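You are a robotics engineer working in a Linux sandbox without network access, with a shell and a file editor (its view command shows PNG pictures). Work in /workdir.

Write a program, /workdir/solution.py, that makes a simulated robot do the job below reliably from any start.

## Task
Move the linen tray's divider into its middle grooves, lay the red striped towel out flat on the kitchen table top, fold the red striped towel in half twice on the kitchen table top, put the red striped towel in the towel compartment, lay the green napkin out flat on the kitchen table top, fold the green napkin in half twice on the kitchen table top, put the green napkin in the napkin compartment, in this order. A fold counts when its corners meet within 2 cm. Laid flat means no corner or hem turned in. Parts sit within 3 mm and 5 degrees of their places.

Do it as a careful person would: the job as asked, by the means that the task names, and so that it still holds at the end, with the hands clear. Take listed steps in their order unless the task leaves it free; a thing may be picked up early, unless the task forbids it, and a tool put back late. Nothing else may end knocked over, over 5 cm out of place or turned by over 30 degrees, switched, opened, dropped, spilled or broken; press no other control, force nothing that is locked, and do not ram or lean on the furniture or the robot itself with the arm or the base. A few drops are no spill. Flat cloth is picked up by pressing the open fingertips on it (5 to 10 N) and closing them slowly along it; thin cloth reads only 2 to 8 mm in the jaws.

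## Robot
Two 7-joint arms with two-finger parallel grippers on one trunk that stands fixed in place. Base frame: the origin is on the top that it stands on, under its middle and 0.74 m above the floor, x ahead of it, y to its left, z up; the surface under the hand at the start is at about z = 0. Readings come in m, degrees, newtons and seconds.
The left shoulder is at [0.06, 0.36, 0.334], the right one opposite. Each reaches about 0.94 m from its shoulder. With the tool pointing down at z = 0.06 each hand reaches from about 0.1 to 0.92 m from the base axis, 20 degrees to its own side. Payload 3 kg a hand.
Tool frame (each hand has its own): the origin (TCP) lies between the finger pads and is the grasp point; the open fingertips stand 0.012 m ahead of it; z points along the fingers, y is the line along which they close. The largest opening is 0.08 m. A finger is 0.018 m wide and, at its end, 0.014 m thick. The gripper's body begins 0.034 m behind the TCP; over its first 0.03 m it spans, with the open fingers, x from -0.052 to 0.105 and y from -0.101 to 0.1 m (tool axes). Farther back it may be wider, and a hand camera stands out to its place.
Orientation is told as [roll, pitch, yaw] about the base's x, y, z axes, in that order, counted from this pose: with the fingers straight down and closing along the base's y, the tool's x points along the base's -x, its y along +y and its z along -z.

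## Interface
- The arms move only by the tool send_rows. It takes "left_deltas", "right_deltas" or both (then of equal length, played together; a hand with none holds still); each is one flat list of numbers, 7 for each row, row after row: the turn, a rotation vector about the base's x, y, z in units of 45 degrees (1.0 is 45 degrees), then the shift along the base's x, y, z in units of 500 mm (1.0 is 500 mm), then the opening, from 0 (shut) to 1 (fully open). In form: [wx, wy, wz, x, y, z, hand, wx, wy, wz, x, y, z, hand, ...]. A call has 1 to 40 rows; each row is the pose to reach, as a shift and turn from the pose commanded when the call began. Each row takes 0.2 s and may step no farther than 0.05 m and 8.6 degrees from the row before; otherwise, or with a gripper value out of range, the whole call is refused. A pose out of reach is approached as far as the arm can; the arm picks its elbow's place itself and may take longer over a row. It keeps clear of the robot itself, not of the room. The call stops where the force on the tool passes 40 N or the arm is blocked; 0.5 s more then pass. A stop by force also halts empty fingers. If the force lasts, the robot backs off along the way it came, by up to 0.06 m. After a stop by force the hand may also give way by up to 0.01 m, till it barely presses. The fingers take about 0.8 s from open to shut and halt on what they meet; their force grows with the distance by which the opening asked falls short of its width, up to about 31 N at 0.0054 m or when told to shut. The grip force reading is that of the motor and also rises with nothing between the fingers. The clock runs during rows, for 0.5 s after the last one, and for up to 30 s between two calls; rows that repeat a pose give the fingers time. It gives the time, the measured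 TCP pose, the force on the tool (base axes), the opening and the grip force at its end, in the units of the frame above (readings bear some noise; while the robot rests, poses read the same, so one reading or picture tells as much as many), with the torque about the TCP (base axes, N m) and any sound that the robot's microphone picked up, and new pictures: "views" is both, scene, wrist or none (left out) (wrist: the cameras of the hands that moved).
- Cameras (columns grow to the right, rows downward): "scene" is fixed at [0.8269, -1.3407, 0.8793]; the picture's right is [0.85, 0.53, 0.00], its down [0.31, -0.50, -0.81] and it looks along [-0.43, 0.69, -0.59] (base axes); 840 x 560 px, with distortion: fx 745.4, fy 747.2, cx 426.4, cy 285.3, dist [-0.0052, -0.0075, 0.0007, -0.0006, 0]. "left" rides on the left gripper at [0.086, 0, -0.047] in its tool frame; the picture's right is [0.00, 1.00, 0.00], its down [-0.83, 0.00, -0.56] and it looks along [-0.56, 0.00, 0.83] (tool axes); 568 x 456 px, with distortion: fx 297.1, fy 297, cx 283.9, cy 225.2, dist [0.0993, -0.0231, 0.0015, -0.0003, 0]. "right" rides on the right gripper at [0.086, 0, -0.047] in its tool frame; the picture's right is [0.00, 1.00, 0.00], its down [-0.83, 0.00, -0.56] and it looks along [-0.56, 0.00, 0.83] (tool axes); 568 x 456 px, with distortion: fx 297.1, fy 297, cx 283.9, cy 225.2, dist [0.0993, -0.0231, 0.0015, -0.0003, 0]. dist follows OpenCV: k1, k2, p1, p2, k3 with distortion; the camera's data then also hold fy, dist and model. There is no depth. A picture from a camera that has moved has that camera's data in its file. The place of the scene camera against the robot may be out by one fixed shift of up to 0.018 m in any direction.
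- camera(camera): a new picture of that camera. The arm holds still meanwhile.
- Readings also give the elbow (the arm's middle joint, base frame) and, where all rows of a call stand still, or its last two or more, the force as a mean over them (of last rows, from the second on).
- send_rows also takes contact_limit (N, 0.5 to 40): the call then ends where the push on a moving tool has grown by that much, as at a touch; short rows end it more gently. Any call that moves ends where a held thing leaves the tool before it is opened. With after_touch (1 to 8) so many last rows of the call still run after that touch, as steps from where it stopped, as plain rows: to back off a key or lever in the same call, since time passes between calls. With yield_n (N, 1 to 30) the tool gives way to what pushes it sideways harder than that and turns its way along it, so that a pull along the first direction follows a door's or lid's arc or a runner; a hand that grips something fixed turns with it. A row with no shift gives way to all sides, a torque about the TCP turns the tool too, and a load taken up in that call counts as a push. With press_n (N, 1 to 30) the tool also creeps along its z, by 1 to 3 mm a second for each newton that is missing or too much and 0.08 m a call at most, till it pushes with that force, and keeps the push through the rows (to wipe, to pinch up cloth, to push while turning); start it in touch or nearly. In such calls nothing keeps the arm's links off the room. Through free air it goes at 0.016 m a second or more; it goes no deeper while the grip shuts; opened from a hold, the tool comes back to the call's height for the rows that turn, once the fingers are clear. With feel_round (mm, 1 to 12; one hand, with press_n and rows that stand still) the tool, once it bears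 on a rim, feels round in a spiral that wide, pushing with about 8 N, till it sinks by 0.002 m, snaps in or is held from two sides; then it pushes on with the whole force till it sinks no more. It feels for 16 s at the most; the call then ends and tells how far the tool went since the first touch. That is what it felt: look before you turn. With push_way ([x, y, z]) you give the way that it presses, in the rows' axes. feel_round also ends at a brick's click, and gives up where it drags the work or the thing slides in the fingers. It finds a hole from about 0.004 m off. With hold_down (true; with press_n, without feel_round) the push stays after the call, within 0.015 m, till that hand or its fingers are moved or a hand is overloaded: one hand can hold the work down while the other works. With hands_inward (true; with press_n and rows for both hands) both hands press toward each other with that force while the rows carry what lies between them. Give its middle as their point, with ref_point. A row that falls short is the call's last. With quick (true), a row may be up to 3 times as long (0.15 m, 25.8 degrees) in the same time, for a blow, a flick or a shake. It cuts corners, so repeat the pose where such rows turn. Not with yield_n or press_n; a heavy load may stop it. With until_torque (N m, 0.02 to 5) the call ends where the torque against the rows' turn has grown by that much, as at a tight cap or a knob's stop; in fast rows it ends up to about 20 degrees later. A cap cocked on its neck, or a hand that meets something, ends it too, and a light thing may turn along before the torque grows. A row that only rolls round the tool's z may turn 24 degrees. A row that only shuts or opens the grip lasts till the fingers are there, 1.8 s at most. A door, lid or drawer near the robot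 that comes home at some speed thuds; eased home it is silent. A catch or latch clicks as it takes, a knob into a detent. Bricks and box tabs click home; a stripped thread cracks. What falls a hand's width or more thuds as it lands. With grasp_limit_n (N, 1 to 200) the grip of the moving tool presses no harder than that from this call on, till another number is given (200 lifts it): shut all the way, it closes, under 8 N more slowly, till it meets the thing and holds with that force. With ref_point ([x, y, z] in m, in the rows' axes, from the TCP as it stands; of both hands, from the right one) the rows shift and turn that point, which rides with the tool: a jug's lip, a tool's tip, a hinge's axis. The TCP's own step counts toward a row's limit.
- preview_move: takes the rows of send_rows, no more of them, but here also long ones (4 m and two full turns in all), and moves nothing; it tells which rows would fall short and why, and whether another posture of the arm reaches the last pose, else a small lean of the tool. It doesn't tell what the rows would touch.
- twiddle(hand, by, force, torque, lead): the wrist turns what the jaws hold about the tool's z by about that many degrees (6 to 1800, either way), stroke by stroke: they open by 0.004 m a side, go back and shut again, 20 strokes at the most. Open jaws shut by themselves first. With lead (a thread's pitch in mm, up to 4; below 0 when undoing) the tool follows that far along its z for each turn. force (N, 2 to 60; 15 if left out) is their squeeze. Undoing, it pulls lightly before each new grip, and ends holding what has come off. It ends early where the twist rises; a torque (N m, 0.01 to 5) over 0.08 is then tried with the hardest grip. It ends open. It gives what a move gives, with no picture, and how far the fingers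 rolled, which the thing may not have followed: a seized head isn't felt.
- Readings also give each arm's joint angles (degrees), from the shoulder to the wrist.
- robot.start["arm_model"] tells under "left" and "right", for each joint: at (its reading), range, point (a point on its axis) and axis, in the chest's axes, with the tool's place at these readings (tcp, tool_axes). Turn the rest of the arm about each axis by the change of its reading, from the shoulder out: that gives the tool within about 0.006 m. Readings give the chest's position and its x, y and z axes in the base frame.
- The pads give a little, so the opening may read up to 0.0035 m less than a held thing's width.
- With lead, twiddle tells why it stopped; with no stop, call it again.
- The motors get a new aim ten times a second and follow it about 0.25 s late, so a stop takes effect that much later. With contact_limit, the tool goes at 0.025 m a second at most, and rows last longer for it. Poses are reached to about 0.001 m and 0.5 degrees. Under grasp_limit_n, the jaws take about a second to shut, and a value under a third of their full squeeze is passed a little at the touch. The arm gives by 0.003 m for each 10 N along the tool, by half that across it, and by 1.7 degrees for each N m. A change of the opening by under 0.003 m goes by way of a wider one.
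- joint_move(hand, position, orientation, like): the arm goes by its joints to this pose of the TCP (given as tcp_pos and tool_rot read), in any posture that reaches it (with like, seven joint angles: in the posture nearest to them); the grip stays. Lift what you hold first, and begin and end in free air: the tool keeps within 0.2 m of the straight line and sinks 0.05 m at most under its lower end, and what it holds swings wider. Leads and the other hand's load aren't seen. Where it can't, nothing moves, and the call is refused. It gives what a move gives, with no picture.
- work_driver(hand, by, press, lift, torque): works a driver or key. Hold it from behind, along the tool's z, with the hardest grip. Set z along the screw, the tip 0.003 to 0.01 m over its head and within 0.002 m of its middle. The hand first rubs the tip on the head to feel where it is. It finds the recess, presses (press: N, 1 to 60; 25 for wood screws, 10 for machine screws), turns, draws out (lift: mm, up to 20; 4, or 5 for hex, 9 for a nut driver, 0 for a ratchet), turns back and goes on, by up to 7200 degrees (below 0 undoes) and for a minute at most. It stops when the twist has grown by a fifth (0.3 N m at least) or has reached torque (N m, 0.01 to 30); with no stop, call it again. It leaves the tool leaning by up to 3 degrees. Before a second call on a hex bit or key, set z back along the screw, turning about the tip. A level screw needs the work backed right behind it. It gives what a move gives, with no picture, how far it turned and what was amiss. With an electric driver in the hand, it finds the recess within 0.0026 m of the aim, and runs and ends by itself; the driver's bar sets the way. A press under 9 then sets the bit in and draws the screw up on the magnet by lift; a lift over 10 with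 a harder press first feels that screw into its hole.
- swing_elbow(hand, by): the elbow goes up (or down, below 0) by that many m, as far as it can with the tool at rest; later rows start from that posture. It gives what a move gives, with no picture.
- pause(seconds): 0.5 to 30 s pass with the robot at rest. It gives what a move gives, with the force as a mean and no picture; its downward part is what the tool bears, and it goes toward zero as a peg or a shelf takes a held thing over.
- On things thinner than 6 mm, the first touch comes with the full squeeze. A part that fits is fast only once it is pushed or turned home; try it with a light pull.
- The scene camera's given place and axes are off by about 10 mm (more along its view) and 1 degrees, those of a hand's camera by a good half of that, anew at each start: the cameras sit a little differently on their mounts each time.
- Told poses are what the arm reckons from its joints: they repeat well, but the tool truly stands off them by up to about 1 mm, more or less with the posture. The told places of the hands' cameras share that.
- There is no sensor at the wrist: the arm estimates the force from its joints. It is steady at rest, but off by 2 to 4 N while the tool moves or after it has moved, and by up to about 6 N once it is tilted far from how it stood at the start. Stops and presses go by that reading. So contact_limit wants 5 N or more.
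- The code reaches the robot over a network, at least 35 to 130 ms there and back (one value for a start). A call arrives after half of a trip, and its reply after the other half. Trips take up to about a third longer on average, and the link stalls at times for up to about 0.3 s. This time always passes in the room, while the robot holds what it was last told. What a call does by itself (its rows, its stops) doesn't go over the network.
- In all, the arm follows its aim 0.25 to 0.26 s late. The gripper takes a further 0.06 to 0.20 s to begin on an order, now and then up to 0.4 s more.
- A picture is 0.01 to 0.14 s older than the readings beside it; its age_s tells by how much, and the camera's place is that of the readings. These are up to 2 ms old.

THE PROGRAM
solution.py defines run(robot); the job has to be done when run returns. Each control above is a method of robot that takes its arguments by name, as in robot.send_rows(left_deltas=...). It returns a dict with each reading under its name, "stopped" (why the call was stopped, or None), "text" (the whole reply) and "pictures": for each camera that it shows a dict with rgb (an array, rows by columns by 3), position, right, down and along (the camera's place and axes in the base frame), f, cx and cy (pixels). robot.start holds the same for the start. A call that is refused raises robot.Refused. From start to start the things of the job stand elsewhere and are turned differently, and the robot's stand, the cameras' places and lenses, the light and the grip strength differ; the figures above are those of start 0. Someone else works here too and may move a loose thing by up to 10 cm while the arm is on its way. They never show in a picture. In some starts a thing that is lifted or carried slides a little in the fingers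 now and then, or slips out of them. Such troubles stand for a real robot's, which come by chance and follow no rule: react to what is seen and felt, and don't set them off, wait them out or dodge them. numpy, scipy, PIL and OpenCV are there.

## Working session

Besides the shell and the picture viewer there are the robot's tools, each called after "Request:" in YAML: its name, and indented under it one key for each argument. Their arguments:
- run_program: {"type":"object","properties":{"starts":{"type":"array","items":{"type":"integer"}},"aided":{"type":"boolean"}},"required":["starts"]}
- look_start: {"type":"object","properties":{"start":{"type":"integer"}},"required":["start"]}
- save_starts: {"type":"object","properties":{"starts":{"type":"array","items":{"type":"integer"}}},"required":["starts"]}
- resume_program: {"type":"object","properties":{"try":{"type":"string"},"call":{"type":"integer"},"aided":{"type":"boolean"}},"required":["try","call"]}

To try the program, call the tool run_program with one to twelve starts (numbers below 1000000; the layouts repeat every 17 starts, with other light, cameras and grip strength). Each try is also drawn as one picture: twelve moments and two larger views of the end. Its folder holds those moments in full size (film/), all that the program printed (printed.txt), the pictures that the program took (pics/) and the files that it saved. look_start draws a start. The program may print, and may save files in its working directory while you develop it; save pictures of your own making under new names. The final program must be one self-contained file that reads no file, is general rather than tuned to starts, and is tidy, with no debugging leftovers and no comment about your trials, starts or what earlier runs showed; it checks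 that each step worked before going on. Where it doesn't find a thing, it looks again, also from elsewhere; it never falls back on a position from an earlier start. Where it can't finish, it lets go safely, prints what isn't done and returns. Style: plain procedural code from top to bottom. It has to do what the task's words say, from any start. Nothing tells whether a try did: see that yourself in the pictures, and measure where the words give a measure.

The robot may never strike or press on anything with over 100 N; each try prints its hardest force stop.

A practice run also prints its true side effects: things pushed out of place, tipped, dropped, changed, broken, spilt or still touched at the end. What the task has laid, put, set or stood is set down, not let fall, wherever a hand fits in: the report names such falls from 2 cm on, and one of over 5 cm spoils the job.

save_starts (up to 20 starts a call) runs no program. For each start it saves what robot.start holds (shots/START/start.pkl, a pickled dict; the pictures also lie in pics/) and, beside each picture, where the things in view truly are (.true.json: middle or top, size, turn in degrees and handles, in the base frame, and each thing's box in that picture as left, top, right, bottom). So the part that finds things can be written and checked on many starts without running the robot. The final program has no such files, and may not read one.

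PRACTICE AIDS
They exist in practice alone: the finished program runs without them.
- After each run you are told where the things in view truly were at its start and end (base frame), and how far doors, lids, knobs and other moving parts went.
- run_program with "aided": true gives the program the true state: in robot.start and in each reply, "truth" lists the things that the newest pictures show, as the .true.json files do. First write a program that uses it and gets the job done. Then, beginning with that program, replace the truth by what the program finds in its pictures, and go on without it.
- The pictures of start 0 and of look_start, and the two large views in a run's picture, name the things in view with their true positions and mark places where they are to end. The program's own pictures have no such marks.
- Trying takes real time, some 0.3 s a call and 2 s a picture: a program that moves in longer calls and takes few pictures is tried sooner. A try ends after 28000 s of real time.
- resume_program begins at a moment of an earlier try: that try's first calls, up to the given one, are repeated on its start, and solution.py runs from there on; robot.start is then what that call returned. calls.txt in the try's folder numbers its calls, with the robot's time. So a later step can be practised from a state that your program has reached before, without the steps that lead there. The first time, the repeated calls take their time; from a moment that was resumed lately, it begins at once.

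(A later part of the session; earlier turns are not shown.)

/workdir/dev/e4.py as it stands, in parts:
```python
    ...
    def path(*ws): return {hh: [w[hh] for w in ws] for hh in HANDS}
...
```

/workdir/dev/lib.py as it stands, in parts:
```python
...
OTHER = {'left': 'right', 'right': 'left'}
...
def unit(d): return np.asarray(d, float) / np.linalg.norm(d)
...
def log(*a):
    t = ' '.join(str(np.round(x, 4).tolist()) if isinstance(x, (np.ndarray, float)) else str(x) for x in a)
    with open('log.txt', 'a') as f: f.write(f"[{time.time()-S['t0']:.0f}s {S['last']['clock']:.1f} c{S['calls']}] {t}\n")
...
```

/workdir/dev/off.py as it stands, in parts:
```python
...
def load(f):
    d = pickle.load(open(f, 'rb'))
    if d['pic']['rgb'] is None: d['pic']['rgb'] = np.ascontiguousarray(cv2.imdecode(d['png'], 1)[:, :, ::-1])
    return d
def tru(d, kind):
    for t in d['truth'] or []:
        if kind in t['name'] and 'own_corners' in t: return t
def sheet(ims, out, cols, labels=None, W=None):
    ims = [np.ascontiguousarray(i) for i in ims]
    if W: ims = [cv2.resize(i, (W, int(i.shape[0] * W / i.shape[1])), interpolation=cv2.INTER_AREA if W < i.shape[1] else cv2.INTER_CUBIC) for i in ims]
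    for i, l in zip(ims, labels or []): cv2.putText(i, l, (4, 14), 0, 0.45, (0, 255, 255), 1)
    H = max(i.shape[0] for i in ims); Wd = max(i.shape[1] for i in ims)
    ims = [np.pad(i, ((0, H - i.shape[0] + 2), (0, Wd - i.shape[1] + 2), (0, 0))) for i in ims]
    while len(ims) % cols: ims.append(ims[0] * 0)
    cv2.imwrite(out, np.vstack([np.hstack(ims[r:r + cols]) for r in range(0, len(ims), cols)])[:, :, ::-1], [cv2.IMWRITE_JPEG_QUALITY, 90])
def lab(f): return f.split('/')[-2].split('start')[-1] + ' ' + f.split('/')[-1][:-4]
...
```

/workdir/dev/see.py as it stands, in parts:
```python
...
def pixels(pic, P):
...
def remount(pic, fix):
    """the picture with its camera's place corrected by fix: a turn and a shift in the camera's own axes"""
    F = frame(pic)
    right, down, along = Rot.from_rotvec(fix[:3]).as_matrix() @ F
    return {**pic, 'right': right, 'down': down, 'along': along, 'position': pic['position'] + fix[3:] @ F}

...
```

View /workdir/tmp/m.jpg

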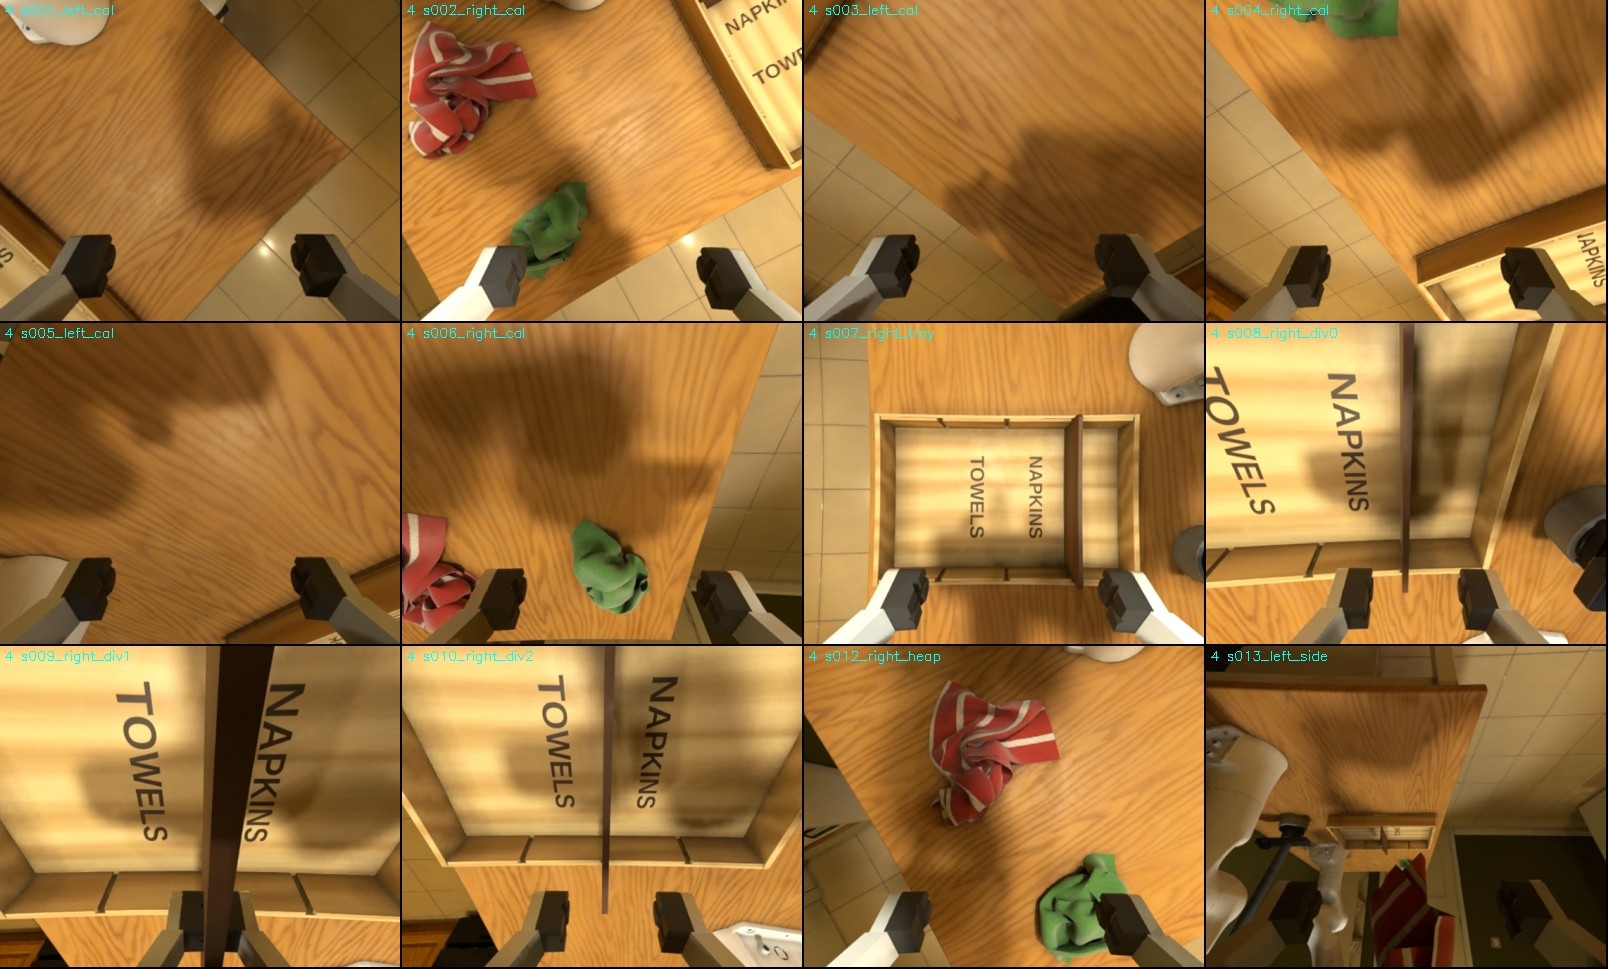

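```bash
cd /workdir/dev; cat >> off.py <<'EOF'
def loadc(f):
    d = load(f); s = f.split('/')[-2].split('start')[-1]; h = f.split('/')[-1].split('_')[1]
    import os
    g = f'/workdir/tmp/fix_{s}_{h}.npy'
    if os.path.exists(g) and not d['pic'].get('fixed'): d['pic'] = remount(d['pic'], np.load(g))
    d['hand'] = h; d['start'] = s
    return d
EOF
cat > t1.py <<'EOF'
from off import *
ims=[];labs=[]
for f in sorted(glob.glob('/workdir/runs/005_start*/s*_side.pkl')):
    d=loadc(f); pic=d['pic']; top=np.array(d['last'][OTHER[d['hand']]+'_tcp_pos'])
    n=unit(top[:2]-pic['position'][:2]); e=np.array([n[1],-n[0],0])
    z,s=np.meshgrid(np.arange(0.42,-0.02,-0.0015),np.arange(-0.15,0.15,0.0015),indexing='ij')
    P=np.array([top[0],top[1],0])+s[...,None]*e+z[...,None]*[0,0,1]
    rgb=cv2.remap(pic['rgb'],pixels(pic,P).astype(np.float32),None,cv2.INTER_LINEAR)
    im=cv2.GaussianBlur(rgb.astype(np.float32),(0,0),1.0)+2
    a=np.log(im[...,0]/im[...,1]); b=np.log(im[...,1]/im[...,2])
    red=(a>0.6)&(a-0.45>0.75*b)&(im[...,0]>14); green=(a<-0.12)&(im[...,1]>10)&(b>0.1)
    v=np.clip(255*(rgb/255.)**0.6,0,255).astype(np.uint8)
    m=np.zeros_like(v); m[red]=(255,0,0); m[green]=(0,255,0)
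    ims.append(np.hstack([v,m])); labs.append(lab(f))
sheet(ims,'/workdir/tmp/m.jpg',5,labs,320)
EOF
python3 t1.py
```

```text
(no output)
```

View /workdir/tmp/m.jpg

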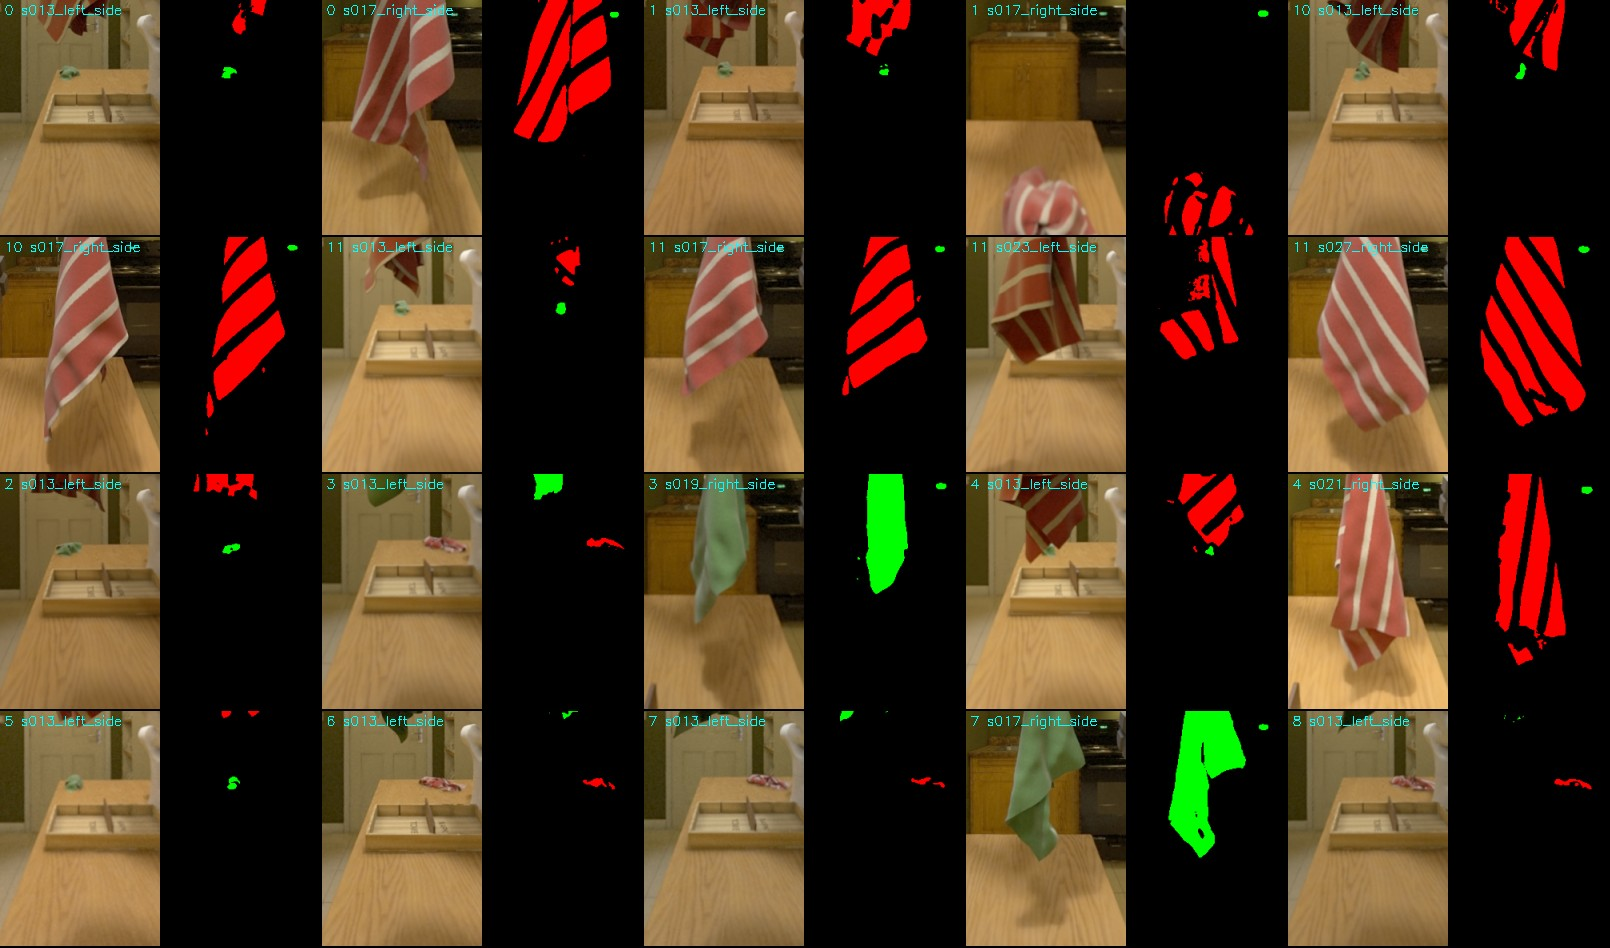

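```bash
cd /workdir/dev; python3 - <<'EOF'
import re
s=open('t1.py').read()
s=s.replace("red=(a>0.6)&(a-0.45>0.75*b)&(im[...,0]>14); green=(a<-0.12)&(im[...,1]>10)&(b>0.1)","""hue=np.degrees(np.arctan2(1.732*(im[...,1]-im[...,2]),2*im[...,0]-im[...,1]-im[...,2])); ch=im.max(2)-im.min(2)
    w=np.median(hue[-50:,:50]); print(lab(f),round(w,1),end='; ')""")
s=s.replace("m=np.zeros_like(v); m[red]=(255,0,0); m[green]=(0,255,0)","""m=np.zeros_like(v); ok=ch>6
    for t,c in ((w-8,(0,0,255)),(w-12,(255,255,0)),(w-16,(255,0,0))): m[ok&(hue<t)&(hue>-40)]=c
    for t,c in ((w+18,(0,70,70)),(w+26,(0,150,150)),(w+34,(0,255,0))): m[ok&(hue>t)]=c""")
s=s.replace("0.42,-0.02","0.46,0.0")
open('t1.py','w').write(s)
EOF
python3 t1.py
```

```text
0 s013_left_side 31.7; 0 s017_right_side 32.7; 1 s013_left_side 28.8; 1 s017_right_side 30.2; 10 s013_left_side 30.1; 10 s017_right_side 30.1; 11 s013_left_side 31.0; 11 s017_right_side 31.8; 11 s023_left_side 31.0; 11 s027_right_side 31.7; 2 s013_left_side 30.0; 3 s013_left_side 31.5; 3 s019_right_side 32.4; 4 s013_left_side 31.8; 4 s021_right_side 32.8; 5 s013_left_side 29.9; 6 s013_left_side 31.2; 7 s013_left_side 32.4; 7 s017_right_side 32.0; 8 s013_left_side 31.9; 
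```

View /workdir/tmp/m.jpg

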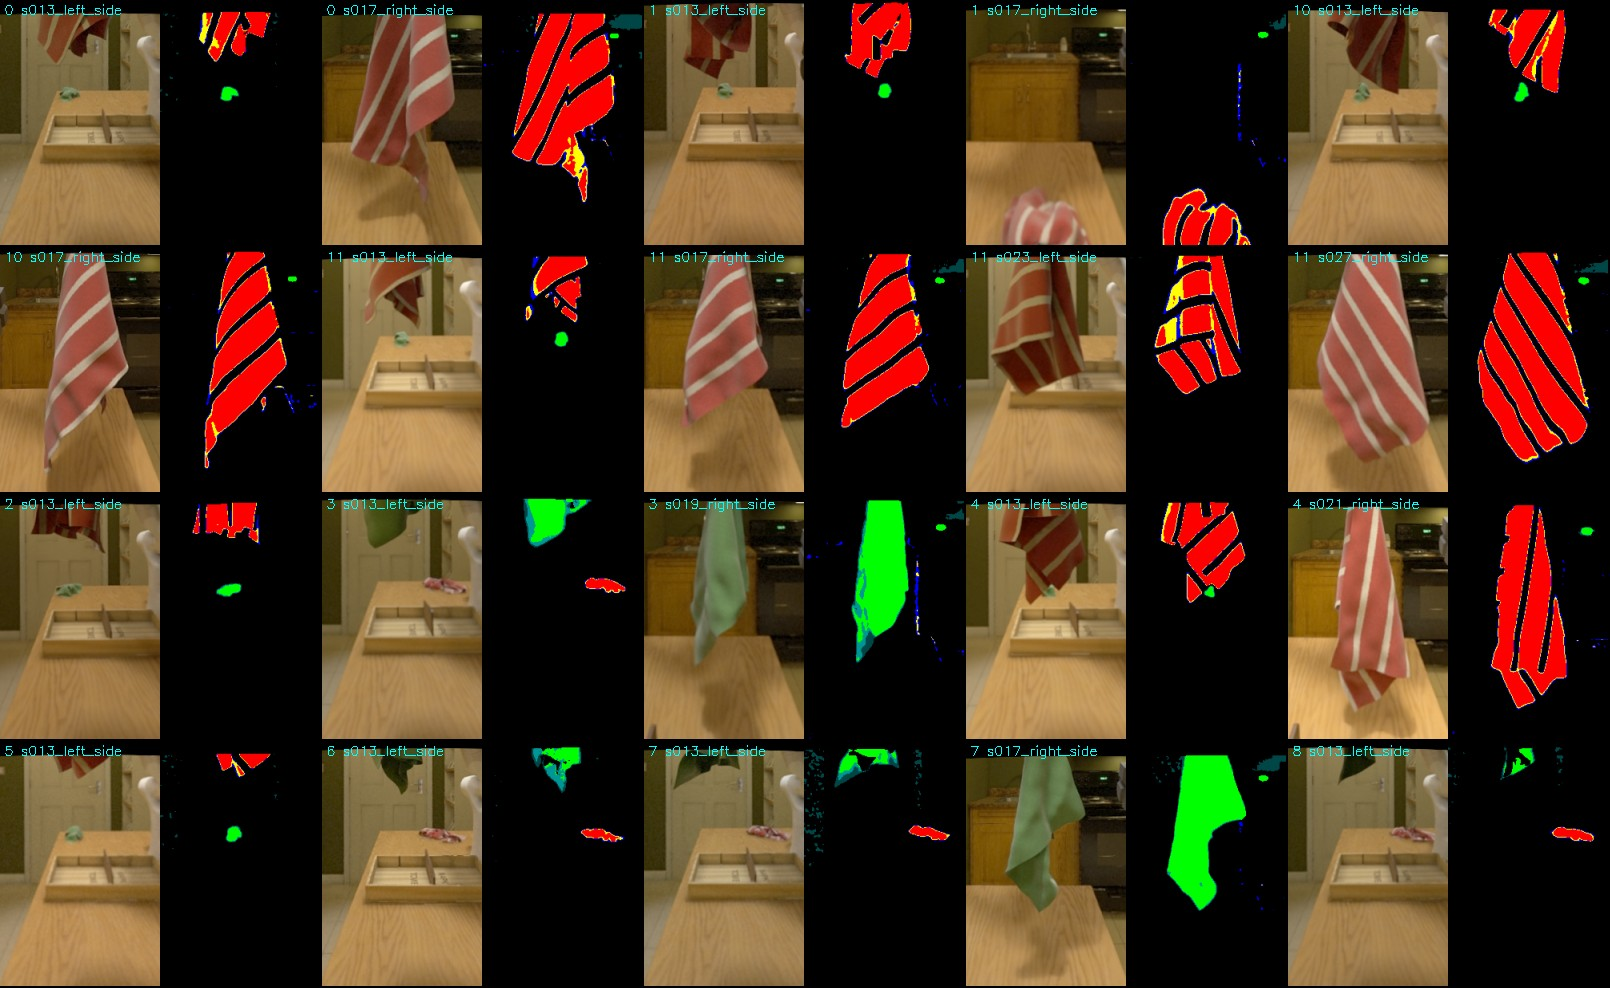

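```bash
cd /workdir; for s in 0 7; do grep -E "touch|pressed|shut" runs/005_start$s/log.txt | sed -E 's/ q\[[^]]*\]//g' | head -7 | cut -c1-140; done; grep -hE "div (grip|up|down)" runs/005_start{0,1,2,3,4,7}/log.txt | sed -E 's/ q\[[^]]*\]//g'| cut -c1-130; grep -h elbow runs/005_start{2,6}/log.txt | head -4 | cut -c1-200; sed -n '38,45p;55,60p' runs/005_start10/calls.txt | tr '\n' ';'; python3 - <<'EOF'
import sys; sys.path.insert(0,'dev')
from off import *
for s in range(12):
    out={}
    for f in glob.glob(f'runs/005_start{s}/s*.pkl'):
        d=pickle.load(open(f,'rb'))
        for k in ('towel','napkin'):
            t=tru(d,k)
            if t:
                C=np.array(t['own_corners']); e=np.linalg.norm(C-np.roll(C,1,0),axis=1); v=np.array([max(e[0],e[2]),max(e[1],e[3]),max(np.linalg.norm(C[0]-C[2]),np.linalg.norm(C[1]-C[3]))])
                out[k]=np.maximum(out.get(k,0),v)
    print(s,{k:np.round(v,3).tolist() for k,v in out.items()})
EOF
```

```text
[124s 43.4 c29] touch R [0.2431, -0.6967, 0.0182] [0.1, 0.1, -61.5] F[0.5, 2.7, 3.6] w0.0498 g0.0
[148s 46.6 c30] pressed R [0.2429, -0.6965, 0.0184] [0.1, -0.3, -61.4] F[0.3, 2.3, 8.5] w0.0102 g27.2
[390s 83.3 c43] pressed L [0.4853, 0.3118, 0.0139] [0.1, -0.4, -11.2] F[0.7, -3.5, 6.6] w0.0046 g3.6
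[398s 84.0 c44] shut L [0.4853, 0.3118, 0.0139] [-0.3, -0.2, -11.2] F[1.4, -3.0, 7.0] w0.0046 g2.9
[585s 114.3 c58] pressed R [0.486, 0.2851, 0.0155] [1.7, -1.3, 9.2] F[0.4, 2.6, 8.1] w0.0022 g3.7
[590s 115.1 c59] shut R [0.486, 0.2851, 0.0155] [1.7, -1.3, 9.2] F[0.3, 2.6, 7.7] w0.0022 g3.2
[730s 139.2 c72] pressed R [0.5033, 0.298, 0.0154] [7.1, -4.2, -3.1] F[-1.4, -1.0, 7.7] w0.0 g24.4
[124s 39.8 c29] touch R [0.4804, -0.7081, 0.0229] [-0.2, 0.1, -39.7] F[1.1, -0.7, 1.9] w0.05 g0.1
[231s 52.6 c30] pressed R [0.482, -0.7084, 0.0204] [-0.2, -0.4, -39.8] F[0.8, 0.2, 7.2] w0.0055 g5.4
[548s 87.8 c43] pressed L [0.5378, 0.3111, 0.014] [0.1, -0.1, -32.6] F[-1.3, -0.1, 8.1] w0.0053 g6.2
[556s 88.6 c44] shut L [0.5378, 0.3112, 0.014] [0.0, -0.1, -32.1] F[-1.7, 0.1, 8.6] w0.0053 g6.2
[781s 120.7 c57] pressed R [0.4555, 0.2902, 0.0152] [-0.1, -0.1, 56.9] F[-0.8, 0.1, 7.7] w0.0023 g6.5
[786s 121.4 c58] shut R [0.4552, 0.2902, 0.0152] [-0.1, -0.2, 56.3] F[0.2, -0.7, 6.9] w0.0023 g7.1
[61s 23.9 c17] div grip R [0.2429, -0.0974, 0.0679] [0.0, 0.0, 90.0] F[-0.1, -0.3, 1.5] w0.0057 g30.9
[64s 25.4 c18] div up R [0.2428, -0.0963, 0.1351] [2.3, 3.1, 90.5] F[0.5, 0.5, -1.2] w0.0057 g31.5
[76s 30.6 c21] div down R [0.3531, -0.0975, 0.068] [-0.2, 0.1, 89.9] F[0.0, -0.7, 3.2] w0.0058 g30.6
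[57s 24.5 c17] div grip R [0.2432, -0.097, 0.0683] [-0.1, -0.1, 90.2] F[0.9, -0.3, 2.1] w0.0055 g40.9
[63s 26.1 c18] div up R [0.2426, -0.0971, 0.1352] [2.5, 3.1, 90.1] F[0.5, 0.4, -0.1] w0.0055 g40.8
[74s 29.5 c21] div down R [0.3533, -0.097, 0.1153] [0.0, -0.1, 90.0] F[0.0, -1.5, -0.6] w0.0055 g40.8
[53s 23.1 c17] div grip R [0.2432, -0.0975, 0.0674] [-0.3, 0.1, 90.0] F[0.6, 0.1, -1.0] w0.0058 g40.9
[58s 24.7 c18] div up R [0.2428, -0.0966, 0.1349] [2.6, 3.4, 90.0] F[-0.5, -0.1, -1.7] w0.0058 g41.4
[73s 28.8 c21] div down R [0.3526, -0.0969, 0.0933] [0.0, -0.3, 90.1] F[-0.4, -1.4, -1.8] w0.0058 g41.0
[55s 22.7 c17] div grip R [0.2427, -0.0976, 0.0681] [-0.4, -0.1, 90.1] F[-0.4, -1.9, 4.1] w0.0056 g38.3
[60s 24.2 c18] div up R [0.2425, -0.0971, 0.1352] [2.7, 3.4, 90.0] F[0.8, -0.2, -0.3] w0.0056 g37.9
[73s 27.5 c21] div down R [0.353, -0.0963, 0.1162] [-0.3, -0.2, 90.1] F[-1.0, -1.6, 1.8] w0.0056 g38.2
[59s 24.2 c17] div grip R [0.2428, -0.0972, 0.0686] [-0.3, -0.5, 89.9] F[1.4, 1.4, 0.7] w0.0059 g30.1
[65s 25.8 c18] div up R [0.2427, -0.0975, 0.1345] [2.6, 3.6, 90.0] F[0.0, 1.1, -1.8] w0.0059 g30.1
[77s 29.2 c21] div down R [0.353, -0.0967, 0.1166] [-0.1, 0.1, 90.0] F[1.5, 0.8, -0.3] w0.0059 g30.6
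[60s 23.4 c17] div grip R [0.2429, -0.097, 0.068] [-0.1, 0.0, 89.9] F[1.2, 0.5, 0.4] w0.0057 g40.7
[63s 25.0 c18] div up R [0.2428, -0.0971, 0.135] [2.8, 3.1, 90.5] F[-1.2, -0.1, -2.1] w0.0057 g40.8
[71s 28.1 c21] div down R [0.3535, -0.0967, 0.1149] [-0.3, 0.0, 89.7] F[0.5, -0.1, -1.3] w0.0057 g41.3
[354s 71.8 c41] elbow L [0.4111, 0.2209, 0.1286] [1.5, 1.9, -55.2] F[-0.2, -0.5, -0.6] w0.0248 g0.1 q[21, -3, 0, 159, -5, 24, -28]
[380s 74.7 c45] elbow L [0.404, 0.2043, 0.1013] [-0.9, 0.0, -50.7] F[0.2, 0.8, -0.7] w0.0248 g0.0 q[22, 1, 1, 160, 2, 18, -28]
[462s 84.1 c52] elbow L [0.429, 0.2723, 0.1924] [-1.0, 0.0, -52.0] F[0.4, -3.4, -1.8] w0.0025 g40.8 q[17, -14, -4, 158, 0, 36, -38]
[470s 85.3 c53] elbow R [0.4484, 0.1431, 0.1201] [20.0, -43.9, 52.5] F[-1.2, 2.7, 0.7] w0.0029 g26.1 q[15, 41, 24, 122, -55, -23, 27]
38 78.2 s send_rows;39 78.3 s camera;40 82.1 s send_rows;41 82.1 s camera;42 83.5 s send_rows;43 88.8 s send_rows;44 89.5 s send_rows;45 90.5 s send_rows;55 110.0 s send_rows;56 110.0 s camera;57 111.4 s send_rows;58 115.5 s send_rows;59 116.3 s send_rows;60 117.2 s send_rows;0 {'towel': [0.428, 0.31, 0.535], 'napkin': [0.149, 0.205, 0.276]}
1 {'towel': [0.211, 0.251, 0.204], 'napkin': [0.164, 0.195, 0.264]}
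2 {'towel': [0.171, 0.25, 0.214], 'napkin': [0.137, 0.183, 0.263]}
3 {'towel': [0.173, 0.234, 0.263], 'napkin': [0.305, 0.325, 0.44]}
4 {'towel': [0.413, 0.279, 0.521], 'napkin': [0.094, 0.113, 0.138]}
5 {'towel': [0.167, 0.233, 0.231], 'napkin': [0.152, 0.197, 0.25]}
6 {'towel': [0.208, 0.22, 0.265], 'napkin': [0.186, 0.195, 0.264]}
7 {'towel': [0.189, 0.226, 0.243], 'napkin': [0.319, 0.306, 0.432]}
8 {'towel': [0.191, 0.222, 0.267], 'napkin': [0.166, 0.19, 0.268]}
9 {'towel': [0.16, 0.22, 0.213], 'napkin': [0.174, 0.212, 0.282]}
10 {'towel': [0.422, 0.304, 0.53], 'napkin': [0.154, 0.191, 0.22]}
11 {'towel': [0.401, 0.314, 0.492], 'napkin': [0.164, 0.195, 0.264]}
```

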